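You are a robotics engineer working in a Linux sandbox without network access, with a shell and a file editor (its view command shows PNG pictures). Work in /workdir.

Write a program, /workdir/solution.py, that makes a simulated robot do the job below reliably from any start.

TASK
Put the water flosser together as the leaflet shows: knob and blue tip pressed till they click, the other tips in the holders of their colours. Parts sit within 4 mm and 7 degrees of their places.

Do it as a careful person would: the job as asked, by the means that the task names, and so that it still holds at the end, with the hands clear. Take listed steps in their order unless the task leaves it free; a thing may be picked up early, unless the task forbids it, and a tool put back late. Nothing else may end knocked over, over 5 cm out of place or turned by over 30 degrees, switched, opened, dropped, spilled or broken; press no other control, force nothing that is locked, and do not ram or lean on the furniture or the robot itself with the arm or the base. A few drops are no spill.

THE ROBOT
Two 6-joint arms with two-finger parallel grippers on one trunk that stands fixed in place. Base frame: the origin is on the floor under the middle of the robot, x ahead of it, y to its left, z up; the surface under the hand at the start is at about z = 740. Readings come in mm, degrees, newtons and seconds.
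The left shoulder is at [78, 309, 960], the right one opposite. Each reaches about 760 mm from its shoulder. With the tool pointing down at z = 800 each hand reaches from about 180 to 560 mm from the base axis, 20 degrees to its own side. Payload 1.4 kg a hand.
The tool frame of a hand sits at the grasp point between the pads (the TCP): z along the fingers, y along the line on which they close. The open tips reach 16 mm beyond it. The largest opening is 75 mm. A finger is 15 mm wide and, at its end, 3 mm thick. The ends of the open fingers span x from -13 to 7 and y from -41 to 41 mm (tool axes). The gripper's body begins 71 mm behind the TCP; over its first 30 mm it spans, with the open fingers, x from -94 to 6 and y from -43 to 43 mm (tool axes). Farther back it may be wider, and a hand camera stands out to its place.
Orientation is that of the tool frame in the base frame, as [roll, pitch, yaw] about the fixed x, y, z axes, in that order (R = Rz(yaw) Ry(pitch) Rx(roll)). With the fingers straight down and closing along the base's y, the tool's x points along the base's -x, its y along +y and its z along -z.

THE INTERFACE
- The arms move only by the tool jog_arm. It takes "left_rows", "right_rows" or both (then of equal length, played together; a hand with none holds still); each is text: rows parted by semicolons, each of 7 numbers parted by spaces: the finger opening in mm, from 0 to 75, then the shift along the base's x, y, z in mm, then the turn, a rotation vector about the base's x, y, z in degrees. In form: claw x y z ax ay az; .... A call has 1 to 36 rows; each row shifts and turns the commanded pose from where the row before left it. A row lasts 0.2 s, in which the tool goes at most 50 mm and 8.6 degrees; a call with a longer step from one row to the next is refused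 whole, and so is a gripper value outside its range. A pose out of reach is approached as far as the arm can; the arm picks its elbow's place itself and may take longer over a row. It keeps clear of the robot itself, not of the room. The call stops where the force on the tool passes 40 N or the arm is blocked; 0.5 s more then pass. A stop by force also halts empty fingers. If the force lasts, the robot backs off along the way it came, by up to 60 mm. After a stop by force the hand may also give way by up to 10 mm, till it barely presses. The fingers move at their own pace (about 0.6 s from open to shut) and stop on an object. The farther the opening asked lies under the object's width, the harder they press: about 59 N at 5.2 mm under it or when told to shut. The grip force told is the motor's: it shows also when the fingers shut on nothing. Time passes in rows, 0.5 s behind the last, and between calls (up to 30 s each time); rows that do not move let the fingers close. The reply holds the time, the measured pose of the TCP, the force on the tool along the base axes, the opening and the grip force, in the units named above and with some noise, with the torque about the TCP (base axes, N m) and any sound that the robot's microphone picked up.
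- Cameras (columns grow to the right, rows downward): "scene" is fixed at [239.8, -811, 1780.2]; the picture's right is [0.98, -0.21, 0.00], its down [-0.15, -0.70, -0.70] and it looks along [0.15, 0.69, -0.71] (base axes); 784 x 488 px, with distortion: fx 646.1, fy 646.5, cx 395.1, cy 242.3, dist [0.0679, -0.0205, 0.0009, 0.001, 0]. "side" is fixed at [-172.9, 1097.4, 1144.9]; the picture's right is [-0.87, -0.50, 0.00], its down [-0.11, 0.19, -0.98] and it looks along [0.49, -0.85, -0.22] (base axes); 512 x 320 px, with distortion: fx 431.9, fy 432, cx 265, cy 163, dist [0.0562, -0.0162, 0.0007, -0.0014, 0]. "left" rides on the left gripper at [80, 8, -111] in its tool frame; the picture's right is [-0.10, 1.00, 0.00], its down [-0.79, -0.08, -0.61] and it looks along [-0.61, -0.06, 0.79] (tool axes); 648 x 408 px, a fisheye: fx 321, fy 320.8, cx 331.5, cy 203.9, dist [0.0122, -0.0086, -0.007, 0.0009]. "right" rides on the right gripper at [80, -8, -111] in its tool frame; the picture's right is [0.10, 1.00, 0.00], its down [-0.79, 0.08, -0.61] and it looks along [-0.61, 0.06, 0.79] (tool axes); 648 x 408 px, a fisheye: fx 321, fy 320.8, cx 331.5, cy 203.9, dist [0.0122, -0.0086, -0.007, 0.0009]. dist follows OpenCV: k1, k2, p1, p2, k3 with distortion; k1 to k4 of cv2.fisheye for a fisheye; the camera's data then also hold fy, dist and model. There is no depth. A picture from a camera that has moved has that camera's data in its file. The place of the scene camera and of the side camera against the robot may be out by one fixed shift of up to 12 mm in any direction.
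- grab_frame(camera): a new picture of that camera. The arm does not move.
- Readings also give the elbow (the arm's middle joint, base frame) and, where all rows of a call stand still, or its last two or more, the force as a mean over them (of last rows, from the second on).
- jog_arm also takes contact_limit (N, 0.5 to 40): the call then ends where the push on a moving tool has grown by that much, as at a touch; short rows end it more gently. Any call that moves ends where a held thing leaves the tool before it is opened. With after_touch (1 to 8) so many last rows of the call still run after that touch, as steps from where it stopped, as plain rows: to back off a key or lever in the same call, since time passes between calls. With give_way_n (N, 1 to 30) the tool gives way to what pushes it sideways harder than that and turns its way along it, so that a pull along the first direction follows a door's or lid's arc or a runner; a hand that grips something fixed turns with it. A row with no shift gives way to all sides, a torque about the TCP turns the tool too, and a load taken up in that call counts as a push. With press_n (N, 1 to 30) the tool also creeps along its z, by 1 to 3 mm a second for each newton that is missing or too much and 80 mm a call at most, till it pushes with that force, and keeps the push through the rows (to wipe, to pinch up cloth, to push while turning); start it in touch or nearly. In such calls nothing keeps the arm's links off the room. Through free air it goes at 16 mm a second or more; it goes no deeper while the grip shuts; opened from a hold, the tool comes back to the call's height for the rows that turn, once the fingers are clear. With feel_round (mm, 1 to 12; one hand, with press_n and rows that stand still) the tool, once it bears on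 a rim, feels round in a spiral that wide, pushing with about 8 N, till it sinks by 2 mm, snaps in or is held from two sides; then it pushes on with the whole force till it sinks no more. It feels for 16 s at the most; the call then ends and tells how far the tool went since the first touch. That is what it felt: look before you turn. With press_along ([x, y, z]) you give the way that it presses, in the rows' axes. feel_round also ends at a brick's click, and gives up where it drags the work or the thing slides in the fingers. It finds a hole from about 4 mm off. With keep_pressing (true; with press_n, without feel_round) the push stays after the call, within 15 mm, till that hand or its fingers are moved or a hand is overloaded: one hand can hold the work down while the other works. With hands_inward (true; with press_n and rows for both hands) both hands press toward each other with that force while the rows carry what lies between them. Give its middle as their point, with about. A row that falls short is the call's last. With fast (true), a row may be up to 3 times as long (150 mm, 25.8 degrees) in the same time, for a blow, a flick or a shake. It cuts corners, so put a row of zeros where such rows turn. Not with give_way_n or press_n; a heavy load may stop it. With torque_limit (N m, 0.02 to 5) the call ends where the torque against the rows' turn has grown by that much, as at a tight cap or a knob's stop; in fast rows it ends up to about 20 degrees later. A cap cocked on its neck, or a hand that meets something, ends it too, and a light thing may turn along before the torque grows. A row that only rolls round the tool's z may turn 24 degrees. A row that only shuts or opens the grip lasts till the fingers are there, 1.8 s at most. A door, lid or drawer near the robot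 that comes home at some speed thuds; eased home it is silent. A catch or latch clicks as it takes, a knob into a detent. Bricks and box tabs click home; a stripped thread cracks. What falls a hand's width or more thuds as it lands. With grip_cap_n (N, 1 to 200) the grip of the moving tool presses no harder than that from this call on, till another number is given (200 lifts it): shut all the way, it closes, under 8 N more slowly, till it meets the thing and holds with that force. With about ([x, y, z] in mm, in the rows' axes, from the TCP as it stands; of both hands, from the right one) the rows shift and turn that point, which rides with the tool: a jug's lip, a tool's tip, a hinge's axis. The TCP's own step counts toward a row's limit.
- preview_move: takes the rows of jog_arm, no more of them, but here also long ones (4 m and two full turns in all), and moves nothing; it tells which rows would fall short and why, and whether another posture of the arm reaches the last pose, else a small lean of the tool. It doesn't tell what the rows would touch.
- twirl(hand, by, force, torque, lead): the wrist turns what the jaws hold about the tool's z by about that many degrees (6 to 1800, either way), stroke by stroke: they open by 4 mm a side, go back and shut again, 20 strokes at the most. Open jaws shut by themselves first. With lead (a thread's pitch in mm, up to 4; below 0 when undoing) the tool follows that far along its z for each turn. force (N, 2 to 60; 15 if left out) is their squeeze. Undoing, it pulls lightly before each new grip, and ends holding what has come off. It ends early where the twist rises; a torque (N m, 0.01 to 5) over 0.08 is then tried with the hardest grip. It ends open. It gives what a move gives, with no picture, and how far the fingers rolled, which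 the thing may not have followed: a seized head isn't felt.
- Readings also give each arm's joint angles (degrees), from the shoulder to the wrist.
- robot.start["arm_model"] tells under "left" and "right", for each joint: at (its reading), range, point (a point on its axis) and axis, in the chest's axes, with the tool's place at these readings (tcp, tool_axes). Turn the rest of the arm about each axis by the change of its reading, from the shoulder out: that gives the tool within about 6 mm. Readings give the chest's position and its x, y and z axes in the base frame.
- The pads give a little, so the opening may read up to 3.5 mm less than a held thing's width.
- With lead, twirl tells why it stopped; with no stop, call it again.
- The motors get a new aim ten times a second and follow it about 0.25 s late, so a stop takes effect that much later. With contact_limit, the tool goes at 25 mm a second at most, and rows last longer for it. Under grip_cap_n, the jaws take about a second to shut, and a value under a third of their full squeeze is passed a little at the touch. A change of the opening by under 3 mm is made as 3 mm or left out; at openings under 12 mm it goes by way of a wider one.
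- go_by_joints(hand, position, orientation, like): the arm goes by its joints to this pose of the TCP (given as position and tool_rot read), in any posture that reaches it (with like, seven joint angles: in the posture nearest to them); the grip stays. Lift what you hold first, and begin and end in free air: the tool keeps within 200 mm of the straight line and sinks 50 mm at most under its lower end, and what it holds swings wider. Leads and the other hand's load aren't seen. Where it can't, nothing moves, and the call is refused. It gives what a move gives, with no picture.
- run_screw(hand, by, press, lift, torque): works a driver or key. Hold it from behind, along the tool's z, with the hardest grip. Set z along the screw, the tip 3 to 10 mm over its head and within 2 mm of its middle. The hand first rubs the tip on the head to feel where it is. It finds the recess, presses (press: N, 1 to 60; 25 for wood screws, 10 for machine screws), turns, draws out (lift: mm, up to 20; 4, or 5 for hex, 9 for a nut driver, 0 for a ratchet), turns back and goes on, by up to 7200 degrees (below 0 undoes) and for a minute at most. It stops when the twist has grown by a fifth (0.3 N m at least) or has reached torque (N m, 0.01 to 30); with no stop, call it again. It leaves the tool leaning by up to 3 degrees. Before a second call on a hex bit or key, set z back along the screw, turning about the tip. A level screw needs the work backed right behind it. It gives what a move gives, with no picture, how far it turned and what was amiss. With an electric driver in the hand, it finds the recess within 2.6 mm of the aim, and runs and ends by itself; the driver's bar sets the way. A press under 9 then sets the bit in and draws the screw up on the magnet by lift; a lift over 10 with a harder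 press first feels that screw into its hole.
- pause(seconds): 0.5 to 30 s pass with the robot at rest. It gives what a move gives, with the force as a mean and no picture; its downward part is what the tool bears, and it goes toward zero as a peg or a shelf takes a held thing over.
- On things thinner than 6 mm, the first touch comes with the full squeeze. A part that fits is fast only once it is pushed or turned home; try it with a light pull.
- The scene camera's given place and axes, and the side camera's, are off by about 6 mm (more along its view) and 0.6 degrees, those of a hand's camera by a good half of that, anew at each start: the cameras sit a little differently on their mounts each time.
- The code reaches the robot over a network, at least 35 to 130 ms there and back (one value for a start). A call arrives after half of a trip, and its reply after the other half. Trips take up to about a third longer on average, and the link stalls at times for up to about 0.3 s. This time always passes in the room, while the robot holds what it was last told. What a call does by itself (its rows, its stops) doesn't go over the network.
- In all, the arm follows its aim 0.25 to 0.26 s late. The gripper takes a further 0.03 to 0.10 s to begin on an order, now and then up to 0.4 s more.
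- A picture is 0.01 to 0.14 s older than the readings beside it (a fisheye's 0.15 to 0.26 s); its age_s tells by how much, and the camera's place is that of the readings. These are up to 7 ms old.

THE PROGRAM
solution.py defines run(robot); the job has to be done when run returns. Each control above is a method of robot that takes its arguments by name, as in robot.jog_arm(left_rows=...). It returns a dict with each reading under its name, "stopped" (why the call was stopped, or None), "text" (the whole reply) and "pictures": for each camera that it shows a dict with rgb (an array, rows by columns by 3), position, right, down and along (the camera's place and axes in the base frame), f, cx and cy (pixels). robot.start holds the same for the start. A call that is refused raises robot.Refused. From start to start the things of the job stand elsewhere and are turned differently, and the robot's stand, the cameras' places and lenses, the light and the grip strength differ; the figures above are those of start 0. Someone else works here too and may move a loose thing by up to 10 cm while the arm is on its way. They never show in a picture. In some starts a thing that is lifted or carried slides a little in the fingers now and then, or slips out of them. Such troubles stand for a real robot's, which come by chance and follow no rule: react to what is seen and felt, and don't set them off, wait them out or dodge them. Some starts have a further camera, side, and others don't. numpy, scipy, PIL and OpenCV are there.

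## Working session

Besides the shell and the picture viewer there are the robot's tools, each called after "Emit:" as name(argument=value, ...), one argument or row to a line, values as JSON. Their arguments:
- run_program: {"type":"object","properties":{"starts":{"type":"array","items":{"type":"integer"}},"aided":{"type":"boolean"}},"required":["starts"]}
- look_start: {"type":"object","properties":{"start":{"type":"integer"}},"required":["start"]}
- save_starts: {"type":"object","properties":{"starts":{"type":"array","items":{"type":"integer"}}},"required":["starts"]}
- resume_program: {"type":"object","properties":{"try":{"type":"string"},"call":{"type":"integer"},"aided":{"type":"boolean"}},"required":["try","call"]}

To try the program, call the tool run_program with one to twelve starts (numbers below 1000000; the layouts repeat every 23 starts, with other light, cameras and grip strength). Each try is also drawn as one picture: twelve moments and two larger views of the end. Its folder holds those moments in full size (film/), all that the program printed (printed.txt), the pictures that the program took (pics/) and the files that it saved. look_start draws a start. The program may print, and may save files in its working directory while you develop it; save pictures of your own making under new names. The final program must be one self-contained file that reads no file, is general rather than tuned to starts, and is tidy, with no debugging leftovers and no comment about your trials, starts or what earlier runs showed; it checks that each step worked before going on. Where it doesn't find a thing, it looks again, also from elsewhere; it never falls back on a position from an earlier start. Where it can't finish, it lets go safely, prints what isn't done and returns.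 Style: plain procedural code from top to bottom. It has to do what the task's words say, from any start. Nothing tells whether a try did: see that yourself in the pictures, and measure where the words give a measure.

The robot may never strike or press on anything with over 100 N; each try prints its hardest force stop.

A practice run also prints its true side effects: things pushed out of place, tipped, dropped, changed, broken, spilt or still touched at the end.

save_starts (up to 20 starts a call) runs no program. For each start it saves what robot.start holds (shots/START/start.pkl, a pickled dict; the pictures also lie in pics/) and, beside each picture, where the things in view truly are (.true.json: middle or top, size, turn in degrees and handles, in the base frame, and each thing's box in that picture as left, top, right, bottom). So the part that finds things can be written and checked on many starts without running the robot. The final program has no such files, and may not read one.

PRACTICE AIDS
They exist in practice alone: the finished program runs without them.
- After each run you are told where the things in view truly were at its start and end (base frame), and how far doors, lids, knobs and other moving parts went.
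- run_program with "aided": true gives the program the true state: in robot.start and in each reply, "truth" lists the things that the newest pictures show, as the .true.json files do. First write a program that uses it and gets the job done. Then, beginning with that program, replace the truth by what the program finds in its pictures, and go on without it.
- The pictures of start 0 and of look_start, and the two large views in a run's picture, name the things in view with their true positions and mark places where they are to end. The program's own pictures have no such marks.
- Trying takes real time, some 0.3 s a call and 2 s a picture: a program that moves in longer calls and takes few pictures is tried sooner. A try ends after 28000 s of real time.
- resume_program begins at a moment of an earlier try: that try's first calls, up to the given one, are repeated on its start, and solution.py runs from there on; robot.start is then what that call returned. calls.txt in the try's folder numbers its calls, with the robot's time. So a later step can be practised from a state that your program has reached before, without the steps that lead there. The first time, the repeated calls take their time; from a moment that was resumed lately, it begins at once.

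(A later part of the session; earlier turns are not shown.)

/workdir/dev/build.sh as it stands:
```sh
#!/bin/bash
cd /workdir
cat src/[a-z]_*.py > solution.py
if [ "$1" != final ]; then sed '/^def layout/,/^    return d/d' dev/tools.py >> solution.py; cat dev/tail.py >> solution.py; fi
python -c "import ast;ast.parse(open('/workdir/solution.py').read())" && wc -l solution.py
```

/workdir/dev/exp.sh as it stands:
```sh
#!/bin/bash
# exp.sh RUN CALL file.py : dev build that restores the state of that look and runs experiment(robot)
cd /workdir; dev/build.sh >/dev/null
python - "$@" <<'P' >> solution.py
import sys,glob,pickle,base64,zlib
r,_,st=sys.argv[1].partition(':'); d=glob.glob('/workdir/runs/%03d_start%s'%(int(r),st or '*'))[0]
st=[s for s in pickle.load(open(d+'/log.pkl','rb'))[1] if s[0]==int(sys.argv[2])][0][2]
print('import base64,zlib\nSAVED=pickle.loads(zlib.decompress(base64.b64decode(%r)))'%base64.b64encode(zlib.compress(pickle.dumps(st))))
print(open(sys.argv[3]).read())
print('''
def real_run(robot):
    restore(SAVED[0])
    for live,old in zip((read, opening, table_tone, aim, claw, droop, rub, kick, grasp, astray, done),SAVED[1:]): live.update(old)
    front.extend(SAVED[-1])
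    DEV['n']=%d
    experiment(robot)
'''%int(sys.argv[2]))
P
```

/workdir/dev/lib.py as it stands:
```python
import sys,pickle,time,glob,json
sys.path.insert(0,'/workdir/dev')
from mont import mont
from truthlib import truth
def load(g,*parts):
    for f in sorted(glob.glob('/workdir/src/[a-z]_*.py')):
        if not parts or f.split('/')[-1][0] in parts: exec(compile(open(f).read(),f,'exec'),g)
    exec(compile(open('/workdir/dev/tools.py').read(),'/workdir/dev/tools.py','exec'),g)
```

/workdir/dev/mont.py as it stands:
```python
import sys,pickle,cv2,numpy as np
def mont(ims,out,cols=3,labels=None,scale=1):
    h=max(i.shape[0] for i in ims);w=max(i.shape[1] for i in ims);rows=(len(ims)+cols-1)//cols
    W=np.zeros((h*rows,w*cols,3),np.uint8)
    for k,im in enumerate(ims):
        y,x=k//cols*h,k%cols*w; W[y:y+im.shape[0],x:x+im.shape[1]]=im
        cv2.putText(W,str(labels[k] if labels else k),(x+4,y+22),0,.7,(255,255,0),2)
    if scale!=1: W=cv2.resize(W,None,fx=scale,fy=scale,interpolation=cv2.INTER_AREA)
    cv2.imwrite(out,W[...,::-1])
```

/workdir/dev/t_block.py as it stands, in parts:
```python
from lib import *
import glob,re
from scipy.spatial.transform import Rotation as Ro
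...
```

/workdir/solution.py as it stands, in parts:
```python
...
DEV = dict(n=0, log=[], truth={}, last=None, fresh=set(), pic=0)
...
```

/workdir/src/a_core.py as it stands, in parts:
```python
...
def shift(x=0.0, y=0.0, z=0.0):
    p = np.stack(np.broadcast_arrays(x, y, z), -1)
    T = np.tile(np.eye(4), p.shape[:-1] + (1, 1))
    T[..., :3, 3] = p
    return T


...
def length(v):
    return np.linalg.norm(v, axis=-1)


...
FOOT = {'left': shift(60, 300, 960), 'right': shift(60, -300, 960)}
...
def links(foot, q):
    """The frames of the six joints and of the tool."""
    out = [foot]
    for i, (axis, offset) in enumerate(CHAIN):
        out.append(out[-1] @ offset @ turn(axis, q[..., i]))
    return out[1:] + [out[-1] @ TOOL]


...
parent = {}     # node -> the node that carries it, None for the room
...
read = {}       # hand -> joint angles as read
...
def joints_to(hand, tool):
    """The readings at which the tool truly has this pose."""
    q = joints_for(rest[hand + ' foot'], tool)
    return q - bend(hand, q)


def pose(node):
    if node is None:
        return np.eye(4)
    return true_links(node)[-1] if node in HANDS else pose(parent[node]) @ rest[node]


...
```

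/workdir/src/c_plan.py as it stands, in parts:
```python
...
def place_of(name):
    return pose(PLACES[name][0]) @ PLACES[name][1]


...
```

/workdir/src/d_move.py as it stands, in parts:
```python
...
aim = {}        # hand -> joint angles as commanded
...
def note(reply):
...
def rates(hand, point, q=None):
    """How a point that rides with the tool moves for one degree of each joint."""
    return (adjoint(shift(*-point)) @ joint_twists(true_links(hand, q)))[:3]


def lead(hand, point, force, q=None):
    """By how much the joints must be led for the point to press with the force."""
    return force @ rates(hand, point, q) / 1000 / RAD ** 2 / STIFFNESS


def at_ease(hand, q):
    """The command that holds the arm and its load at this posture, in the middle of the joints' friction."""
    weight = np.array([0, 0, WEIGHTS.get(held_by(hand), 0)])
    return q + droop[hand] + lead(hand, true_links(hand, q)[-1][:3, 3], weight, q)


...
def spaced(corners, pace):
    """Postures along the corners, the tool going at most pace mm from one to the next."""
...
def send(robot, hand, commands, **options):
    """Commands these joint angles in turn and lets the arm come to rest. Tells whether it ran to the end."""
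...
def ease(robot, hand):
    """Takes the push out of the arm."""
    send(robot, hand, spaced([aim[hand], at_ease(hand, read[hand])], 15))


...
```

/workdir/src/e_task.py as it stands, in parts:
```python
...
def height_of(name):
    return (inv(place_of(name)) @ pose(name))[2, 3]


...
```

```bash
cd /workdir/dev; sed -i 's/^import glob,re/load(globals())\nimport glob,re/' t_block.py; python t_block.py
```

```text
/workdir/runs/013_start3
/workdir/runs/014_start20
292 l rows 6/6 lag [-42.   9. -85.] 95 ang 14.6 dq [-0.1  5.8  4.4  4.4  0.1 -0.2] F [-1.9, -0.8, 18.8]  
293 l rows 6/6 lag [ -61.   13. -111.] 127 ang 19.6 dq [-0.2  7.7  6.1  5.8 -0.  -0.3] F [-3.5, 1.0, 22.3]  
294 l rows 6/6 lag [ -85.   18. -131.] 158 ang 25.1 dq [-0.3  9.3  7.5  8.3 -0.1 -0.3] F [-4.7, 0.3, 28.2]  
295 l rows 5/6 lag [-115.   23. -169.] 206 ang 33.3 dq [-0.5 12.4  9.  11.9  0.1 -0.2] F [-5.5, 2.2, 4.3] STOP 
/workdir/runs/015_start20
/workdir/runs/016_start19
/workdir/runs/016_start3
93 r rows 3/3 lag [-61. -50. -74.] 108 ang 19.8 dq [-0.1  5.1  2.8 11.8  0.5 -0.4] F [-3.9, -0.8, 17.6]  
94 r rows 3/3 lag [-70. -58. -81.] 122 ang 22.8 dq [-0.2  5.7  2.8 14.2  0.6 -0.6] F [-4.1, -1.8, 20.7]  snap
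253 l rows 3/3 lag [-57.  29. -85.] 107 ang 19.0 dq [ 0.1  6.5  5.2  7.3  1.  -0.4] F [-4.3, 2.7, 19.9]  snap
/workdir/runs/017_start100
247 l rows 4/4 lag [-45.  27. -90.] 104 ang 18.2 dq [ 0.2  7.1  3.9  7.2 -0.4 -0. ] F [0.4, -0.2, 19.4]  
248 l rows 3/3 lag [ -49.   28. -102.] 116 ang 19.8 dq [ 0.2  8.2  4.5  7.1 -0.4 -0. ] F [-8.0, 3.2, 18.7]  
249 l rows 3/3 lag [ -55.   32. -109.] 126 ang 21.3 dq [ 0.2  8.7  5.3  7.3 -0.4  0. ] F [-6.0, 3.5, 22.2]  snap
/workdir/runs/017_start101
/workdir/runs/017_start102
39 r rows 3/3 lag [-48. -21. -80.] 95 ang 12.8 dq [-0.1  6.2  3.   3.6  0.1  0.1] F [-7.4, -2.7, 14.7]  
40 r rows 3/3 lag [-58. -25. -93.] 113 ang 15.2 dq [-0.1  7.4  3.6  4.3  0.1  0.1] F [-1.2, -0.9, 20.9]  snap
291 l rows 4/4 lag [-59.  33. -96.] 118 ang 19.9 dq [ 0.   5.8  4.  10.1  0.1  0.2] F [-1.3, 0.4, 15.8]  
292 l rows 3/3 lag [ -74.   41. -116.] 144 ang 24.3 dq [ 0.   7.2  5.  12.1  0.1  0.1] F [-0.8, -0.2, 3.1] STOP 
/workdir/runs/017_start103
49 r rows 4/4 lag [-48. -31. -89.] 106 ang 14.0 dq [ 0.1  5.5  3.3  5.1 -0.2  0.1] F [-3.5, -2.7, 13.6]  
50 r rows 4/4 lag [ -68.  -43. -112.] 137 ang 18.9 dq [ 0.2  6.5  4.7  7.8 -0.4 -0. ] F [1.1, 0.4, 1.0] STOP 
91 r rows 4/4 lag [-52. -34. -94.] 112 ang 15.5 dq [ 0.1  5.6  3.1  6.8 -0.1  0. ] F [0.2, -1.2, 1.9] STOP 
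110 r rows 4/4 lag [-45. -30. -89.] 104 ang 13.7 dq [ 0.   5.7  2.5  5.5 -0.1  0.2] F [-3.8, -2.9, 11.6]  
111 r rows 4/4 lag [ -68.  -45. -118.] 143 ang 19.6 dq [ 0.1  7.   4.2  8.4 -0.1  0. ] F [1.6, 1.4, 1.3] STOP 
167 r rows 4/4 lag [-44. -33. -89.] 105 ang 14.3 dq [-0.1  5.9  1.9  6.5  0.4  0.2] F [-8.0, -5.4, 12.1]  
168 r rows 4/4 lag [ -64.  -44. -114.] 137 ang 19.8 dq [ 0.   7.6  1.8 10.5  0.2  0. ] F [3.5, 1.7, 2.2] STOP 
211 r rows 4/4 lag [-51. -34. -98.] 115 ang 15.6 dq [0.  6.2 2.4 7.  0.2 0.1] F [3.4, 2.1, 1.6] STOP 
243 l rows 3/3 lag [-55.  24. -91.] 109 ang 14.3 dq [ 0.2  7.1  3.8  3.4 -0.  -0.2] F [-5.2, 2.0, 17.6]  
244 l rows 3/3 lag [ -65.   29. -103.] 125 ang 16.5 dq [ 0.3  8.1  4.6  3.8 -0.2 -0.2] F [-5.9, 2.9, 22.3]  snap
/workdir/runs/017_start104
68 l rows 3/3 lag [-59.  49. -75.] 107 ang 17.1 dq [ 0.2  6.2  4.   6.9 -0.4  0.3] F [-4.7, 2.6, 21.4]  snap
/workdir/runs/017_start105
```

```bash
cd /workdir; cat > dev/x2.py <<'E'
def tr(robot,hand,s):
    M=links(FOOT[hand],read[hand])[-1]; C=links(FOOT[hand],aim[hand])[-1]
    real_print(s,'at',pose(NAME)[:3,3]-P0,'lag %.0f'%length(C[:3,3]-M[:3,3]),aim[hand]-read[hand],'F',DEV['last'][hand+'_force'],DEV['last'][hand+'_wrist_torque'],DEV['last']['stopped'],clicks)
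def experiment(robot):
    global P0,NAME
    NAME='knob'; hand=parent[NAME]; DEV['part']=NAME; P0=place_of(NAME)[:3,3]
    seat=read[hand].copy(); point=pose(NAME)[:3,3]
    tr(robot,hand,'start')
    for f in np.arange(4,32,1.):
        drift = (rates(hand, point) @ (read[hand] - seat))[:2]
        push = np.r_[np.clip(-.35 * drift, -2.5, 2.5)*0, -f]
        ok=send(robot, hand, spaced([aim[hand], at_ease(hand, seat) + lead(hand, point, push)], 5))
        tr(robot,hand,'push %d'%f)
        if clicks or not ok: break
E
dev/exp.sh 17:103 46 dev/x2.py
```

```text
(no output)
```

Emit:
resume_program(
  try="017_start103",
  call=46,
)

```text
start 103: the program ran to its end; ended at 94 s after 11 calls; force stops 0; side effects: wf knob is still touched; picture: runs/018_start103/film.png
truly, at the start (base frame, mm): flosser base middle [630.0, 132.0, 774.0], turned -85.0 degrees; flosser tank middle [479.0, 106.0, 792.0], turned 163.0 degrees; flosser tank lid middle [527.0, -52.0, 752.0], turned 0.0 degrees; flosser wand middle [696.0, 309.0, 799.0], turned -32.0 degrees; pink flosser tip middle [422.0, 242.0, 792.0], turned -88.0 degrees; yellow flosser tip middle [417.0, 377.0, 792.0], turned -88.0 degrees; green flosser tip middle [421.0, 287.0, 792.0], turned -88.0 degrees; pressure knob middle [511.0, 33.0, 748.0], turned 8.0 degrees; blue flosser tip middle [419.0, 332.0, 792.0], turned -88.0 degrees; tip block middle [421.0, 309.0, 750.0], turned -88.0 degrees
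truly, at the end (base frame, mm): flosser base middle [633.0, 134.0, 774.0], turned -84.0 degrees; flosser tank middle [479.0, 106.0, 792.0], turned 163.0 degrees; flosser tank lid middle [527.0, -52.0, 752.0], turned 0.0 degrees; flosser wand middle [696.0, 309.0, 799.0], turned -32.0 degrees; pink flosser tip middle [422.0, 242.0, 792.0], turned -88.0 degrees; yellow flosser tip middle [417.0, 377.0, 792.0], turned -88.0 degrees; green flosser tip middle [421.0, 287.0, 792.0], turned -88.0 degrees; pressure knob middle [601.0, 76.0, 794.0], turned -18.0 degrees; blue flosser tip middle [419.0, 332.0, 792.0], turned -88.0 degrees; tip block middle [421.0, 309.0, 750.0], turned -88.0 degrees; leaflet middle [927.0, 86.0, 873.0], turned -87.0 degrees
start at [0.3 0.  1. ] lag 46 [ 0.   2.9  0.9  1.6 -0.2 -0. ] F [-0.9, -1.7, 5.1] [-0.01, 0.05, 0.02] None []
push 4 at [0.4 0.5 1.4] lag 35 [ 0.   1.8  1.   1.6 -0.3 -0.1] F [2.0, 0.4, 4.3] [0.02, 0.1, 0.05] None []
push 5 at [0.5 0.1 1. ] lag 44 [ 0.1  2.2  1.5  1.8 -0.1 -0.1] F [-2.0, -1.6, 5.1] [-0.03, 0.03, 0.03] None []
push 6 at [ 0.7 -0.2  0.8] lag 53 [ 0.1  2.7  1.7  2.2 -0.2 -0.1] F [-3.3, -1.7, 6.5] [0.02, 0.02, 0.03] None []
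push 7 at [ 0.2 -0.1  0.6] lag 62 [ 0.1  3.2  2.1  2.5 -0.2 -0. ] F [-1.0, -0.8, 8.3] [0.0, 0.0, 0.06] None []
push 8 at [1.5 0.7 0.2] lag 71 [ 0.1  3.7  1.7  4.2 -0.2  0. ] F [-0.4, -0.3, 8.5] [0.01, 0.0, -0.01] None []
push 9 at [ 1.5  0.1 -0.1] lag 80 [ 0.1  4.3  1.9  4.7 -0.2 -0. ] F [-1.6, -1.8, 10.3] [-0.04, 0.03, 0.03] None []
push 10 at [ 1.4  0.1 -0.6] lag 89 [ 0.1  4.7  2.3  4.9 -0.2 -0. ] F [-3.9, -3.0, 11.2] [0.0, 0.05, 0.04] None []
push 11 at [ 1.1  0.3 -0.9] lag 97 [ 0.1  5.2  2.5  5.3 -0.3  0. ] F [-5.3, -3.8, 12.3] [0.05, 0.04, 0.01] None []
push 12 at [ 1.1 -0.4 -1.3] lag 106 [ 0.1  5.7  2.8  5.6 -0.3  0.1] F [-4.6, -4.0, 12.9] [0.03, -0.02, 0.0] None []
push 13 at [ 0.7 -0.3 -1.6] lag 115 [ 0.1  6.2  3.   6.1 -0.3  0. ] F [-5.5, -4.0, 14.8] [0.07, 0.0, 0.01] None []
push 14 at [6.1 2.3 2.2] lag 0 [0. 0. 0. 0. 0. 0.] F [0.5, -0.2, 1.4] [0.06, 0.0, 0.02] stopped in row 3 (right hand): the arm was blocked; the commanded pose is now the measured one []
```

```bash
cd /workdir; cat > dev/x2.py <<'E'
def tr(robot,hand,s):
    M=links(FOOT[hand],read[hand])[-1]; C=links(FOOT[hand],aim[hand])[-1]
    real_print(s,'t',DEV['last']['time_s'],'at',pose(NAME)[:3,3]-P0,'lag %.0f'%length(C[:3,3]-M[:3,3]),aim[hand]-read[hand],'F',DEV['last'][hand+'_force'],DEV['last'][hand+'_wrist_torque'],DEV['last']['stopped'],clicks)
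def experiment(robot):
    global P0,NAME
    NAME='knob'; hand=parent[NAME]; DEV['part']=NAME; P0=place_of(NAME)[:3,3]
    seat=read[hand].copy(); point=pose(NAME)[:3,3]
    tr(robot,hand,'start')
    for f in (6,9,12):
        ok=send(robot, hand, spaced([aim[hand], at_ease(hand, seat) + lead(hand, point, np.array([0,0,-f]))], 8))
        tr(robot,hand,'push %d'%f)
    for f in (15,18,21,24,27):
        r=note(robot.jog_arm(**{hand+'_rows':'; '.join(['0 0 0 0 0 0 0']*8)},press_n=f,press_along=[0,0,-1],keep_pressing=True))
        tr(robot,hand,'press_n %d'%f); real_print([l for l in r['text'].split('\n') if not l.startswith(('left_', 'right_', 'time_s', 'chest'))])
        if clicks or r['stopped']: break
E
dev/exp.sh 17:103 46 dev/x2.py
```

```text
(no output)
```

Emit:
resume_program(
  try="017_start103",
  call=46,
)

```text
start 103: the program ran to its end; ended at 89 s after 5 calls; force stops 0; side effects: wf knob is still touched; picture: runs/019_start103/film.png
truly, at the start (base frame, mm): flosser base middle [630.0, 132.0, 774.0], turned -85.0 degrees; flosser tank middle [479.0, 106.0, 792.0], turned 163.0 degrees; flosser tank lid middle [527.0, -52.0, 752.0], turned 0.0 degrees; flosser wand middle [696.0, 309.0, 799.0], turned -32.0 degrees; pink flosser tip middle [422.0, 242.0, 792.0], turned -88.0 degrees; yellow flosser tip middle [417.0, 377.0, 792.0], turned -88.0 degrees; green flosser tip middle [421.0, 287.0, 792.0], turned -88.0 degrees; pressure knob middle [511.0, 33.0, 748.0], turned 8.0 degrees; blue flosser tip middle [419.0, 332.0, 792.0], turned -88.0 degrees; tip block middle [421.0, 309.0, 750.0], turned -88.0 degrees
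truly, at the end (base frame, mm): flosser base middle [643.0, 142.0, 774.0], turned -83.0 degrees; flosser tank middle [479.0, 106.0, 792.0], turned 163.0 degrees; flosser tank lid middle [527.0, -52.0, 752.0], turned 0.0 degrees; flosser wand middle [696.0, 309.0, 799.0], turned -32.0 degrees; pink flosser tip middle [422.0, 242.0, 792.0], turned -88.0 degrees; yellow flosser tip middle [417.0, 377.0, 792.0], turned -88.0 degrees; green flosser tip middle [421.0, 287.0, 792.0], turned -88.0 degrees; pressure knob middle [612.0, 83.0, 792.0], turned -19.0 degrees; blue flosser tip middle [419.0, 332.0, 792.0], turned -88.0 degrees; tip block middle [421.0, 309.0, 750.0], turned -88.0 degrees; leaflet middle [927.0, 86.0, 873.0], turned -87.0 degrees
start t 79.2 at [0.3 0.  1. ] lag 46 [ 0.   2.9  0.9  1.6 -0.2 -0. ] F [-0.3, -0.3, 5.1] [-0.02, 0.06, -0.03] None []
push 6 t 80.3 at [0.1 0.2 1. ] lag 53 [ 0.1  2.8  1.6  2.3 -0.2 -0. ] F [-0.7, -1.1, 6.5] [-0.01, 0.03, 0.01] None []
push 9 t 81.9 at [ 0.3 -0.8 -0.1] lag 79 [ 0.1  4.2  2.7  3.1 -0.1  0. ] F [-1.6, -0.8, 9.5] [-0.03, 0.03, 0.01] None []
push 12 t 83.5 at [ 0.5 -0.5 -1.1] lag 106 [ 0.1  5.6  3.4  4.7 -0.2  0.1] F [-6.4, -4.3, 14.2] [0.0, -0.03, -0.04] None []
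press_n 15 t 85.7 at [ 6.7  2.7 -1.8] lag 108 [ 0.1  4.8  3.5  7.2 -0.4  0.1] F [-8.9, -7.1, 15.1] [0.07, -0.04, -0.02] None []
["right joints allow a turn about the tool's z of: [120.0, -110.0]"]
press_n 18 t 88.5 at [17.3  9.4  0.3] lag 117 [ 0.2  3.2  5.  10.2 -0.5 -0.2] F [1.3, 0.3, 2.6] [0.02, 0.12, -0.01] stopped in row 8 (right hand): the arm was blocked; the commanded pose is now the measured one [88.5]
["right joints allow a turn about the tool's z of: [120.0, -110.0]", 'heard: snap', 'stops so far: 1', 'stopped in row 8 (right hand): the arm was blocked; the commanded pose is now the measured one']
```

```bash
cd /workdir; cat > dev/x2.py <<'E'
def tr(robot,hand,s):
    M=links(FOOT[hand],read[hand])[-1]; C=links(FOOT[hand],aim[hand])[-1]
    real_print(s,'t',DEV['last']['time_s'],'at',pose(NAME)[:3,3]-P0,'lag %.0f'%length(C[:3,3]-M[:3,3]),aim[hand]-read[hand],'F',DEV['last'][hand+'_force'],DEV['last'][hand+'_wrist_torque'],DEV['last']['stopped'],clicks)
def experiment(robot):
    global P0,NAME
    NAME='knob'; hand=parent[NAME]; DEV['part']=NAME; P0=place_of(NAME)[:3,3]
    seat=read[hand].copy(); point=pose(NAME)[:3,3]
    tr(robot,hand,'start')
    cmd=lambda f: at_ease(hand, seat) + lead(hand, point, np.array([0,0,-f]))
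    send(robot, hand, spaced([aim[hand], cmd(8)], 12))
    for f in (12,15,18,21,24,27,30):
        c=spaced([aim[hand], cmd(f),cmd(f),cmd(8)], 25)
        ok=send(robot, hand, c)
        tr(robot,hand,'pulse %d rows %d'%(f,len(c)))
        if not ok: break
E
dev/exp.sh 17:103 46 dev/x2.py
```

```text
(no output)
```

Emit:
resume_program(
  try="017_start103",
  call=46,
)

```text
start 103: the program ran to its end; ended at 93 s after 6 calls; force stops 0; side effects: wf knob is still touched; picture: runs/020_start103/film.png
truly, at the start (base frame, mm): flosser base middle [630.0, 132.0, 774.0], turned -85.0 degrees; flosser tank middle [479.0, 106.0, 792.0], turned 163.0 degrees; flosser tank lid middle [527.0, -52.0, 752.0], turned 0.0 degrees; flosser wand middle [696.0, 309.0, 799.0], turned -32.0 degrees; pink flosser tip middle [422.0, 242.0, 792.0], turned -88.0 degrees; yellow flosser tip middle [417.0, 377.0, 792.0], turned -88.0 degrees; green flosser tip middle [421.0, 287.0, 792.0], turned -88.0 degrees; pressure knob middle [511.0, 33.0, 748.0], turned 8.0 degrees; blue flosser tip middle [419.0, 332.0, 792.0], turned -88.0 degrees; tip block middle [421.0, 309.0, 750.0], turned -88.0 degrees
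truly, at the end (base frame, mm): flosser base middle [639.0, 140.0, 774.0], turned -84.0 degrees; flosser tank middle [479.0, 106.0, 792.0], turned 163.0 degrees; flosser tank lid middle [527.0, -52.0, 752.0], turned 0.0 degrees; flosser wand middle [696.0, 309.0, 799.0], turned -32.0 degrees; pink flosser tip middle [422.0, 242.0, 792.0], turned -88.0 degrees; yellow flosser tip middle [417.0, 377.0, 792.0], turned -88.0 degrees; green flosser tip middle [421.0, 287.0, 792.0], turned -88.0 degrees; pressure knob middle [607.0, 81.0, 792.0], turned -20.0 degrees; blue flosser tip middle [419.0, 332.0, 792.0], turned -88.0 degrees; tip block middle [421.0, 309.0, 750.0], turned -88.0 degrees; leaflet middle [927.0, 86.0, 873.0], turned -87.0 degrees
start t 79.2 at [0.3 0.  1. ] lag 46 [ 0.   2.9  0.9  1.6 -0.2 -0. ] F [-0.3, -0.3, 5.1] [-0.02, 0.06, -0.03] None []
pulse 12 rows 5 t 82.5 at [ 1.9 -0.1 -0.1] lag 71 [ 0.2  3.7  1.9  4.  -0.2  0. ] F [-7.1, -4.0, 9.5] [0.05, -0.11, -0.01] None []
pulse 15 rows 7 t 84.7 at [ 3.3  2.  -1.1] lag 71 [ 0.1  3.2  2.1  4.7 -0.2 -0.1] F [-7.1, -5.0, 9.3] [0.23, 0.03, 0.04] None [84.7]
pulse 18 rows 9 t 87.3 at [ 7.4  5.2 -0.9] lag 73 [ 0.1  2.7  2.2  6.5 -0.1 -0.2] F [1.9, 0.0, 8.4] [0.14, -0.13, -0.03] None [84.7]
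pulse 21 rows 11 t 90.4 at [10.3  4.7 -1.1] lag 74 [ 0.2  2.7  1.4  8.3 -0.2 -0.1] F [1.7, 1.9, 5.7] [0.19, -0.22, -0.05] None [84.7]
pulse 24 rows 13 t 92.6 at [11.3  7.8 -1. ] lag 0 [0. 0. 0. 0. 0. 0.] F [4.0, 2.9, 0.6] [-0.14, 0.14, -0.03] stopped in row 9 (right hand): the arm was blocked; the commanded pose is now the measured one [84.7]
```

```bash
cd /workdir/dev; cat t_trk.py; echo ------; cat det.py; echo -----; cat ov.py; echo ----; cat t_det.py; for s in 100 101 102 103 104 105; do echo $s $(grep -o "[a-z]*:-1.0" ../runs/017_start$s/log.txt | sort | uniq -c | tr '\n' ' '); done
```

```text
from lib import *
load(globals(),'a','b')
d=pickle.load(open(f'/workdir/shots/0/start.pkl','rb')); start_filter(d)
V=[make_view(d['pictures'][c],c) for c in ('scene','left','right')]
for v,h in zip(V[1:],HANDS): check_fingers(v,h)
for n in THINGS: search(V,n)
L=pickle.load(open('/workdir/runs/006_start0/log.pkl','rb'))
m0=match;LOG=[]
def match(view,name,T,prior):
    r=m0(view,name,T,prior);LOG.append((name,r));return r
ims=[]
for k,(c,r,x,_) in enumerate(L):
    for h in HANDS: note_joints(h,joints_for(FOOT[h],tool_as_read(r,h)));opening[h]=r[h+'_grip_width']
    t=time.time();v=make_view(x['pictures'][c],c);LOG.clear()
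    sc={n:track(v,n) for n in THINGS if n in rest}
    print(k,'%.2f'%(time.time()-t),' '.join('%s:%.2f/%.1f/%.1f%s'%(n,r['support'],r['surprise'],length(r['twist'][:3]),'' if sc[n]>0 else '!' if sc[n]<0 else '?') for n,r in LOG))
    missing.clear();ims+=[detail(v,n,480) for n,ks in (("tank",(13,21,22,25,26)),("knob",(21,22,23)),("wand",(17,19)),("lid",(28,30))) if k in ks]
    if k in(10,26,35):
        P=true_poses(truth(0).values());print({n:(inv(pose('base'))@pose(n))[:3,3]-(inv(P['base'])@P[n])[:3,3] for n in P})
print(error)
mont(ims,cols=4,out='/tmp/a.png')
------
# det.py RUN:START name call.. : enlarged fit details
from lib import *
load(globals(),'a','b')
r,_,st=sys.argv[1].partition(':'); d=glob.glob('/workdir/runs/%03d_start%s'%(int(r),st or '*'))[0]
log,states,ev=pickle.load(open(d+'/log.pkl','rb')); off=max(s[0] for s in states)-max(i for i,l in enumerate(log) if l[0]=='grab_frame')
ims=[];lab=[]
for a in sys.argv[2:]:
    name,n=a.split('@'); n=int(n)
    _,cam,s=[x for x in states if x[0]==n][0]
    restore(s[0]); read.update(s[1]); opening.update(s[2]); table_tone.update(s[3])
    v=make_view(log[n-off][2]['pictures'][cam],cam)
    ims.append(detail(v,name,380,25)); lab.append(a)
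    T=pose(name);H=relative(name,v['node']); m=match(v,name,T,H@cov@H.T+PICTURE_NOISE); print(a,{k:np.round(m[k],2) for k in ('agree','due','total','support','share','surprise')})
mont(ims,'/workdir/pics/m.png',cols=4,labels=lab)
-----
import sys,glob,cv2
sys.path.insert(0,'/workdir/dev')
from mont import mont
r,_,st=sys.argv[1].partition(':'); d=glob.glob('/workdir/runs/%03d_start%s'%(int(r),st or '*'))[0]
ims=[cv2.imread(d+'/o%03d.jpg'%int(n))[...,::-1] for n in sys.argv[2:]]
mont(ims,'/workdir/pics/m.png',cols=2 if len(ims)<5 else 3,labels=sys.argv[2:],scale=1 if len(ims)<5 else .8)
----
from lib import *
load(globals(),'a','b')
ims=[];MT=[]
for s in [int(a) for a in sys.argv[1:]] or range(23):
    reset(); d=pickle.load(open(f'/workdir/shots/{s}/start.pkl','rb')); start_filter(d); t=time.time()
    V=[make_view(d['pictures'][c],c) for c in ('scene','left','right')]
    f=[]
    for v,h in zip(V[1:],HANDS):
        m=rest[h+' camera']; f.append(v and check_fingers(v,h))
        if f[-1]: MT.append(rest[h+' camera'][:3,3]-m[:3,3])
    V=[v for v in V if v]
    for n in THINGS: search(V,n)
    print(s,'%.1fs'%(time.time()-t),f,errs(true_poses(truth(s).values())),flush=True); ims+=[overlay(v) for v in V]
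print(np.mean(MT,0),np.std(MT,0),len(MT))
for k in range(0,len(ims),12): mont(ims[k:k+12],'/tmp/a%d.png'%(k//12),cols=3,scale=.85)
100 1 tan:-1.0
101 38 blu:-1.0 44 gre:-1.0 1 kno:-1.0 11 pin:-1.0 8 yel:-1.0
102 2 blu:-1.0 1 tan:-1.0 4 wan:-1.0 11 yel:-1.0
103 15 blu:-1.0 17 gre:-1.0 17 yel:-1.0
104 4 blu:-1.0 1 gre:-1.0 13 tan:-1.0 7 yel:-1.0
105 1 tan:-1.0
```

```bash
cd /workdir/dev; for s in 100 101 102 103 104 105; do echo "-- $s"; grep -E "^\[[0-9]+\] look.*-1\.0" ../runs/017_start$s/log.txt | awk '{printf "%s%s:",$1,substr($3,1,1); for(i=4;i<=NF;i++) if($i ~ /^[a-z]+:-1.0/) printf "%s,",substr($i,1,3); printf " "}' | cut -c1-700; echo; done
```

```text
-- 100
[334]l:tan, 

-- 101
[4]s:blu, [8]s:blu,gre, [11]l:blu,gre,pin, [14]l:gre,pin, [16]l:gre, [18]l:gre, [20]l:gre,pin, [32]r:pin, [35]r:pin, [37]r:pin, [39]r:pin, [41]r:pin, [47]r:blu,gre,pin, [48]r:blu,gre,pin, [54]r:kno, [57]l:blu,gre, [64]r:pin, [69]r:blu,gre, [77]r:gre, [83]r:blu,gre, [87]r:blu,gre, [99]r:blu, [101]r:gre,yel, [104]r:blu,gre,yel, [106]r:blu,gre,yel, [108]r:blu,gre,yel, [115]r:blu,gre,yel, [117]r:blu,gre,yel, [119]r:blu,gre,yel, [121]r:blu,gre,yel, [123]r:blu,gre, [126]r:blu,gre, [129]r:blu,gre, [134]r:blu,gre, [138]r:blu,gre, [141]r:blu,gre, [165]r:blu,gre, [168]r:blu,gre, [173]r:blu,gre, [177]r:blu,gre, [179]r:blu,gre, [183]r:blu,gre, [186]l:blu,gre, [189]l:blu,gre, [191]l:blu,gre, [193]l:blu,g

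-- 102
[44]r:yel, [162]r:blu,yel, [165]r:yel, [167]r:blu,yel, [169]r:yel, [185]r:yel, [187]r:yel, [189]r:yel, [196]r:yel, [199]r:tan,yel, [212]r:yel, [312]l:wan, [315]s:wan, [318]s:wan, [321]s:wan, 

-- 103
[10]r:blu,gre,yel, [13]r:blu,gre,yel, [15]r:blu,gre,yel, [17]r:gre, [19]r:gre, [21]r:gre, [23]r:blu,gre,yel, [54]r:blu,gre,yel, [57]r:blu,gre,yel, [60]r:blu,gre,yel, [95]r:blu,gre,yel, [98]r:blu,gre,yel, [101]r:blu,gre,yel, [115]r:blu,gre,yel, [154]s:yel, [172]r:blu,gre,yel, [175]r:blu,yel, [178]r:blu,gre,yel, [193]s:yel, [215]r:blu,gre,yel, 

-- 104
[11]l:blu,gre,yel, [14]l:blu,yel, [16]l:blu,yel, [18]l:blu,yel, [20]l:yel, [158]s:tan, [226]s:tan, [230]s:tan, [268]s:tan, [272]s:tan, [299]s:tan, [315]s:tan, [319]s:tan, [343]s:tan, [349]l:yel, [356]s:tan, [360]s:tan, [367]l:yel, [374]s:tan, [398]s:tan, 

-- 105
[275]l:tan, 
```

```bash
cd /workdir/dev; python det.py 17:101 blue@4 blue@8 green@8 blue@11 ; cp ../pics/m.png /tmp/m1.png; python det.py 17:103 blue@10 yellow@10 green@17 yellow@154; cp ../pics/m.png /tmp/m2.png;  python det.py 17:104 blue@11 yellow@20 tank@158 yellow@349; cp ../pics/m.png /tmp/m3.png; python -c "
import cv2,numpy as np
cv2.imwrite('/workdir/pics/m.png',np.vstack([cv2.imread('/tmp/m%d.png'%i) for i in (1,2,3)]))"
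```

```text
blue@4 {'agree': np.int64(5), 'due': np.int64(24), 'total': np.int64(24), 'support': np.float64(0.21), 'share': np.float64(0.21), 'surprise': np.float64(0.88)}
blue@8 {'agree': np.int64(4), 'due': np.int64(24), 'total': np.int64(24), 'support': np.float64(0.17), 'share': np.float64(0.17), 'surprise': np.float64(1.05)}
green@8 {'agree': np.int64(10), 'due': np.int64(25), 'total': np.int64(25), 'support': np.float64(0.4), 'share': np.float64(0.4), 'surprise': np.float64(1.83)}
blue@11 {'agree': np.int64(0), 'due': np.int64(31), 'total': np.int64(31), 'support': np.float64(0.0), 'share': np.float64(0.0), 'surprise': np.float64(0.0)}
blue@10 {'agree': np.int64(6), 'due': np.int64(31), 'total': np.int64(31), 'support': np.float64(0.19), 'share': np.float64(0.19), 'surprise': np.float64(1.33)}
yellow@10 {'agree': np.int64(3), 'due': np.int64(36), 'total': np.int64(36), 'support': np.float64(0.08), 'share': np.float64(0.08), 'surprise': np.float64(1.4)}
green@17 {'agree': np.int64(0), 'due': np.int64(25), 'total': np.int64(25), 'support': np.float64(0.0), 'share': np.float64(0.0), 'surprise': np.float64(0.0)}
yellow@154 {'agree': np.int64(4), 'due': np.int64(20), 'total': np.int64(32), 'support': np.float64(0.2), 'share': np.float64(0.18), 'surprise': np.float64(0.2)}
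blue@11 {'agree': np.int64(10), 'due': np.int64(41), 'total': np.int64(41), 'support': np.float64(0.24), 'share': np.float64(0.24), 'surprise': np.float64(0.55)}
yellow@20 {'agree': np.int64(8), 'due': np.int64(39), 'total': np.int64(39), 'support': np.float64(0.21), 'share': np.float64(0.21), 'surprise': np.float64(2.25)}
tank@158 {'agree': np.int64(25), 'due': np.int64(65), 'total': np.int64(65), 'support': np.float64(0.39), 'share': np.float64(0.38), 'surprise': np.float64(2.34)}
yellow@349 {'agree': np.int64(33), 'due': np.int64(117), 'total': np.int64(117), 'support': np.float64(0.29), 'share': np.float64(0.28), 'surprise': np.float64(0.57)}
```

View /workdir/pics/m.png

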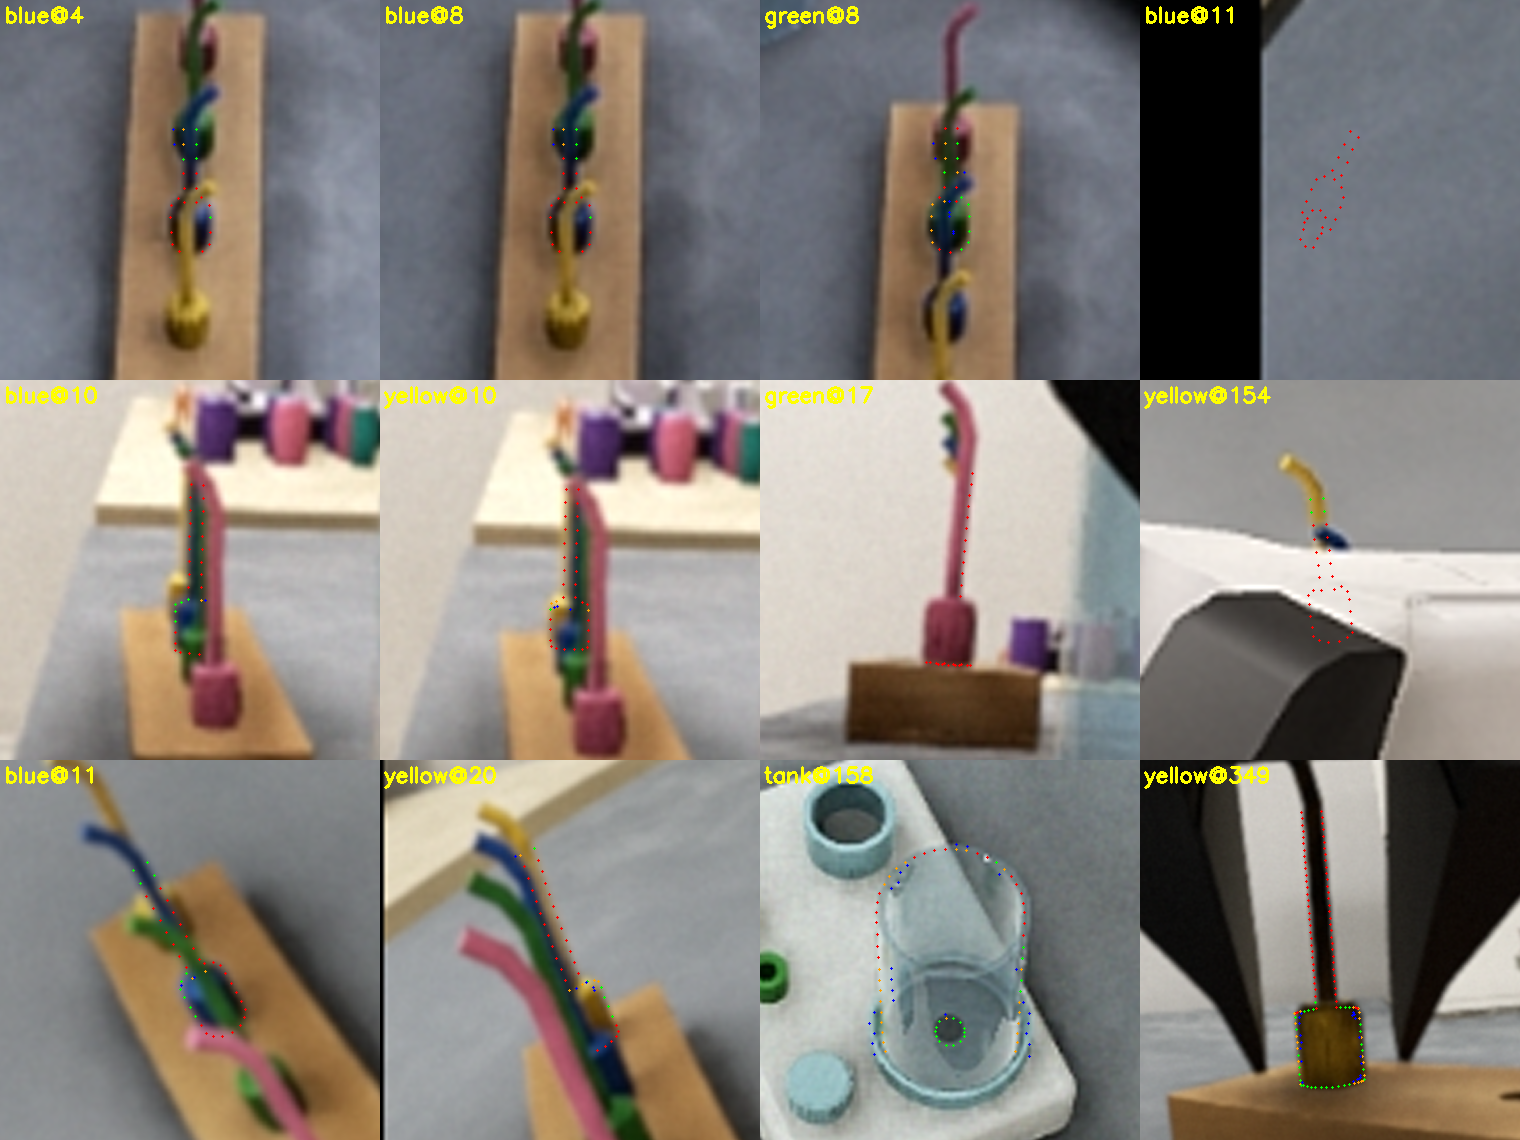

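```bash
cd /workdir; grep -n "" runs/017_start102/log.txt | grep -E "\[(28[0-9]|29[0-9])\]" | cut -c1-220; cat > dev/x2.py <<'E'
def tr(robot,hand,s):
    M=links(FOOT[hand],read[hand])[-1]; C=links(FOOT[hand],aim[hand])[-1]
    robot.grab_frame(camera=hand); t=DEV['raw']
    real_print(s,'t',DEV['last']['time_s'],'at',pose(NAME)[:3,3]-P0,'lag %.0f'%length(C[:3,3]-M[:3,3]),aim[hand]-read[hand],'F',DEV['last'][hand+'_force'],DEV['last']['stopped'],clicks,[(n,t[n]['centre'],t[n]['tilt']) for n in ('blue','wand','base') if n in t])
def experiment(robot):
    global P0,NAME
    NAME='blue'; hand=parent[NAME]; DEV['part']=NAME; P0=place_of(NAME)[:3,3]
    point=pose(NAME)[:3,3]; seat=joints_to(hand,shift(z=-height_of(NAME))@pose(hand))
    tr(robot,hand,'start')
    def cmd(f):
        drift = (rates(hand, point) @ (read[hand] - seat))[:2]
        return at_ease(hand, seat) + lead(hand, point, np.r_[np.clip(-.35 * drift, -2.5, 2.5), -f])
    for f in (6,9,12):
        send(robot, hand, spaced([aim[hand], cmd(f)], 12)); tr(robot,hand,'static %d'%f)
    for f in (15,18,21,24,27,30):
        c=spaced([aim[hand], cmd(f),cmd(f),cmd(12)], 35)
        ok=send(robot, hand, c)
        tr(robot,hand,'pulse %d rows %d'%(f,len(c)))
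        if not ok or clicks: break
    ease(robot,hand); tr(robot,hand,'eased')
E
dev/exp.sh 17:102 287 dev/x2.py
```

```text
255:[281]    home [-1.   0.8 -2. ] calls 5 res [0.2 0.3 1.7] kick [1.2 0.8 0.7 1.2 0.5 0.9] rub [0.4 0.3 0.3 0.8 0.6 0.6] dr [ 0.1 -0.3 -0.1  0.   0.1  0.1]
256:[282] look left bas:0.2 lea:0.5 tan:0.8 wan:0.8 lid:0.7 kno:1.0 blu:0.5 | at [ 0.3 -1.8 21.6] lean 1.5 sd [0.3 0.3 0.2] | in tool [19.7 -0.1 29.7] axis [-42.8  -0.3 -38.1]
257:[284]    home [ 0.4  1.5 -1.6] calls 2 res [ 0.5 -0.1  2. ] kick [1.2 0.8 0.9 1.2 0.5 0.9] rub [0.4 0.3 0.3 0.8 0.6 0.6] dr [ 0.1 -0.3 -0.1  0.   0.1  0.1]
258:[285] look left bas:0.2 lea:0.5 tan:0.8 wan:0.8 lid:0.7 kno:1.0 blu:0.5 | at [ 1.3 -0.4 21.8] lean 1.8 sd [0.3 0.2 0.2] | in tool [19.7 -0.1 29.7] axis [-42.6  -0.3 -38.3]
259:[285]    insert, gap 7.8
260:[287] look left bas:0.2 lea:0.6 tan:0.8 wan:0.6 lid:0.6 kno:1.0 blu:0.3 | at [ 6.2 -3.3  9.8] lean 2.1 sd [0.3 0.2 0.2] | in tool [19.6 -0.1 29.7] axis [-42.5  -0.3 -38.4]
261:[292]   !! jog_arm stopped in row 3 (left hand): the arm was blocked; the commanded pose is now the measured one []
262:[292]    press calls 5 at [10.1 -5.   5.2] F [-0.8, -0.2, 3.1] [0.05, 0.15, 0.04]
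263:[294]    claw (28.6,) 28.7 0.0
264:[295]    drive l n4 go [-47.8  25.4  44.3] res [-2.8  0.9 -4.6] dq [-0.06  0.1   0.39  0.37  0.02  0.  ] F [ 5.4 -2.3  1.8]
265:[296] look left bas:0.3 lea:0.5 tan:0.8 wan:0.8 lid:0.7 kno:1.0 blu:0.9 | at [ 8.8 -4.8  2.5] lean 5.4 sd [1.  0.6 0.4]
266:[296] == STEP blue False
267:[297] bearings [0.1 0.1 0.  0.  0.1 0.1]
268:[297] == TAKE blue L18/50: 5.2 
269:[298]    drive l n3 go [-5.3  0.7 66. ] res [1.5 0.9 2. ] dq [ 0.17 -0.1  -0.05 -0.27  0.01  0.01] F [-0.4  0.5 -3.7]
270:[299] look left lea:0.4 tan:0.3 lid:0.8 blu:0.9 | at [ 7.  -3.6  3. ] lean 7.5 sd [0.8 0.5 0.4]
```

Emit:
resume_program(
  try="017_start102",
  call=287,
  aided=true,
)

```text
start 102: the program ran to its end; ended at 421 s after 15 calls; force stops 0; side effects: wf tip blue is still touched; picture: runs/021_start102/film.png
truly, at the start (base frame, mm): flosser base middle [634.0, -6.0, 774.0], turned -72.0 degrees; flosser tank middle [468.0, -267.0, 792.0], turned -159.0 degrees; flosser tank lid middle [640.0, -192.0, 752.0], turned -63.0 degrees; flosser wand middle [486.0, 399.0, 799.0], turned 129.0 degrees; pink flosser tip middle [471.0, 135.0, 792.0], turned -99.0 degrees; yellow flosser tip middle [492.0, 269.0, 792.0], turned -99.0 degrees; green flosser tip middle [478.0, 180.0, 792.0], turned -99.0 degrees; pressure knob middle [472.0, -120.0, 748.0], turned -58.0 degrees; blue flosser tip middle [485.0, 224.0, 792.0], turned -99.0 degrees; tip block middle [483.0, 202.0, 750.0], turned -99.0 degrees
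truly, at the end (base frame, mm): flosser base middle [544.0, -19.0, 774.0], turned -68.0 degrees; flosser tank middle [585.0, -58.0, 836.0], turned -112.0 degrees; flosser tank lid middle [585.0, -58.0, 894.0], turned -37.0 degrees; flosser wand middle [550.0, 35.0, 845.0], turned 89.0 degrees; pink flosser tip middle [471.0, 135.0, 792.0], turned -99.0 degrees; yellow flosser tip middle [492.0, 269.0, 792.0], turned -99.0 degrees; green flosser tip middle [478.0, 180.0, 792.0], turned -99.0 degrees; pressure knob middle [530.0, -84.0, 792.0], turned -53.0 degrees; blue flosser tip middle [557.0, 30.0, 936.0], turned -126.0 degrees; tip block middle [483.0, 202.0, 750.0], turned -99.0 degrees; leaflet middle [851.0, -20.0, 873.0], turned -93.0 degrees
start t 410.2 at [ 6.2 -3.3  9.8] lag 42 [0.1 2.9 0.8 3.  0.1 0.1] F [-5.2, 2.2, 4.5] None [] [('blue', [548.0, 35.0, 945.0], 1), ('wand', [547.0, 36.0, 844.0], 3), ('base', [544.0, -19.0, 774.0], 0)]
static 6 t 411.2 at [10.5 -5.2  8.8] lag 51 [0.1 2.6 2.4 2.4 0.2 0.1] F [1.4, -1.8, 5.1] None [] [('blue', [552.0, 33.0, 943.0], 1), ('wand', [549.0, 35.0, 845.0], 6), ('base', [544.0, -19.0, 774.0], 0)]
static 9 t 412.6 at [10.9 -5.6  5.9] lag 77 [0.  3.8 3.  5.3 0.1 0.1] F [0.1, -0.8, 11.9] None [] [('blue', [552.0, 33.0, 942.0], 1), ('wand', [549.0, 35.0, 844.0], 6), ('base', [544.0, -19.0, 774.0], 0)]
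static 12 t 413.8 at [11.1 -5.6  4.7] lag 98 [0.1 4.9 3.9 6.7 0.1 0.1] F [-1.7, 0.0, 15.4] None [] [('blue', [553.0, 32.0, 942.0], 1), ('wand', [549.0, 35.0, 844.0], 7), ('base', [544.0, -19.0, 774.0], 0)]
pulse 15 rows 3 t 415.2 at [11.6 -5.7  3.3] lag 97 [0.  4.9 3.4 7.5 0.1 0.1] F [-6.2, 4.1, 12.2] None [] [('blue', [554.0, 32.0, 941.0], 1), ('wand', [549.0, 35.0, 844.0], 7), ('base', [544.0, -19.0, 774.0], 0)]
pulse 18 rows 5 t 417.1 at [11.9 -6.2  1.7] lag 97 [0.1 4.9 2.9 8.5 0.2 0.1] F [-4.0, 2.6, 14.0] None [] [('blue', [555.0, 32.0, 940.0], 2), ('wand', [550.0, 35.0, 844.0], 7), ('base', [544.0, -19.0, 774.0], 0)]
pulse 21 rows 5 t 418.9 at [12.6 -6.7 -2.6] lag 94 [0.1 4.3 2.7 9.3 0.2 0.1] F [-4.6, 1.5, 13.0] None [418.9] [('blue', [557.0, 30.0, 936.0], 7), ('wand', [550.0, 35.0, 844.0], 7), ('base', [544.0, -19.0, 774.0], 0)]
eased t 421.1 at [15.1 -7.3  2. ] lag 2 [ 0.1 -0.   0.   0.5  0.2  0. ] F [-0.8, 0.9, 1.8] None [418.9] [('blue', [557.0, 30.0, 936.0], 7), ('wand', [550.0, 35.0, 845.0], 7), ('base', [544.0, -19.0, 774.0], 0)]
```

```bash
cd /workdir; for s in 100 102 103 104 105; do echo "--- $s"; grep -B1 -E "== STEP" runs/017_start$s/log.txt | grep -A1 -E "look.*\| at" | grep -v "^--" | sed -E 's/look ([a-z]+) .*\| at/\1 at/; s/ sd.*//; s/ +/ /g' | paste - - | cut -c1-120 | head -12; done; grep -h TAKE runs/017_start10[02345]/log.txt | sed -E 's/ +/ /g; s/array//g' | cut -c1-110 | awk '{printf "%s %s%s%s; ", $4,$5,$6,$7}'
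```

```text
--- 100
[69] left at [ 0.3 -0. 0. ] lean 0.9	[69] == STEP knob True
[114] right at [-0.5 -0.6 1.8] lean 0.2	[114] == STEP tank True
[167] right at [-1. -0.6 -0.1] lean 1.0	[167] == STEP lid True
[209] left at [-0.1 0.1 -0.2] lean 0.2	[209] == STEP wand True
[253] left at [ 3.5 -2. -2.8] lean 2.4	[253] == STEP blue True
[313] left at [-0.5 -0.1 -0.1] lean 0.6	[313] == STEP green True
[358] left at [-1.7 -2. 1.3] lean 2.3	[358] == STEP yellow True
[404] left at [-0.9 -1.1 1.9] lean 1.2	[404] == STEP pink True
--- 102
[44] right at [0.1 0.3 0.7] lean 1.6	[44] == STEP knob True
[92] right at [1.4 0.6 0.8] lean 1.5	[92] == STEP tank True
[140] right at [-8.6 -3.7 0.3] lean 7.0	[140] == STEP lid False
[212] right at [-0.3 -0.8 -0.4] lean 2.9	[212] == STEP lid True
[255] left at [-0.6 0. -0.4] lean 0.3	[255] == STEP wand True
[296] left at [ 8.8 -4.8 2.5] lean 5.4	[296] == STEP blue False
--- 103
[54] right at [4.8 2.2 0.5] lean 1.7	[54] == STEP knob False
[95] right at [3.6 2. 0.4] lean 2.2	[95] == STEP knob False
[115] right at [ 6.9 4.4 -0.2] lean 4.8	[115] == STEP knob False
[172] right at [ 4.6 3.3 -0.2] lean 3.3	[172] == STEP knob False
[215] right at [3.1 2. 0.5] lean 2.9	[215] == STEP knob False
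[248] left at [ 0.5 -0.2 -0.4] lean 1.7	[248] == STEP knob True
[286] left at [ 2.2 -0.4 0.3] lean 0.6	[286] == STEP tank True
[332] left at [ 0.3 1. -0.1] lean 2.9	[332] == STEP lid True
[394] left at [0.1 0.3 0.6] lean 1.3	[394] == STEP wand True
--- 104
[72] left at [ 0.9 -0.7 -0.4] lean 0.9	[72] == STEP knob True
[116] left at [ 8.3 -5.4 7.3] lean 6.5	[116] == STEP tank False
[155] left at [ 1.3 -0.5 -1. ] lean 0.1	[155] == STEP tank True
[195] left at [0.3 0.1 0.7] lean 1.8	[195] == STEP lid True
[252] left at [-1.4 0.2 0.5] lean 0.2	[252] == STEP wand True
[296] left at [ 1.9 -0.7 -0.5] lean 1.8	[296] == STEP blue True
[340] left at [ 0.4 0.1 -1.2] lean 0.7	[340] == STEP green True
[371] left at [ 0.6 -0.5 -0.5] lean 0.6	[371] == STEP yellow True
[406] left at [ 1. -0.7 -0. ] lean 1.4	[406] == STEP pink True
--- 105
[71] left at [ 0.3 -0.3 0.3] lean 1.1	[71] == STEP knob True
[115] right at [-1.1 -1.1 1.9] lean 0.1	[115] == STEP tank True
[153] right at [-1.1 -1.7 0.4] lean 1.1	[153] == STEP lid True
[191] left at [ 0.2 -0.2 -0.1] lean 0.6	[191] == STEP wand True
[232] left at [ 1.7 -1.2 -3.1] lean 2.2	[232] == STEP blue True
[260] left at [-0.1 -0.2 -0.5] lean 0.6	[260] == STEP green True
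[291] left at [-0.3 -1. 0.7] lean 1.3	[291] == STEP yellow True
[339] left at [-1. -1.8 0.2] lean 0.6	[339] == STEP pink True
base L50/30:1.2(([; knob L4/20:4.8; tank R55/20:2.4; lid R14/30:4.9; wand L82/30:2.2; blue L42/30:9.6; green L42/30:5.8; yellow L18/15:8.3; pink L18/15:8.7; knob R4/30:5.0; tank R75/50:3.3; lid R14/50:6.0; base L50/40:1.5(([637.5,; lid R14/40:6.5; wand L82/30:2.2; blue L18/50:9.3; blue L18/50:5.2; knob R4/50:6.3; knob R4/50:5.6; knob R4/50:5.6; knob R4/50:6.3; knob R4/50:6.2; knob L4/30:5.7; tank L75/50:3.2; lid L14/50:5.8; wand L62/40:2.5; blue L18/40:11.0; base L50/20:1.3(([503.2,; knob L4/40:5.6; tank L55/30:2.4; tank L55/20:2.4; lid L14/50:7.0; wand L62/30:2.4; blue L42/30:9.6; green L42/30:6.4; yellow L18/50:5.9; pink L18/50:6.0; base L50/20:1.6(([487.8,; knob L4/30:4.9; tank R55/20:2.4; lid R14/20:5.0; wand L82/30:2.2; blue L42/30:9.5; green L42/30:5.7; yellow L18/15:7.4; pink L18/15:8.6; 
```

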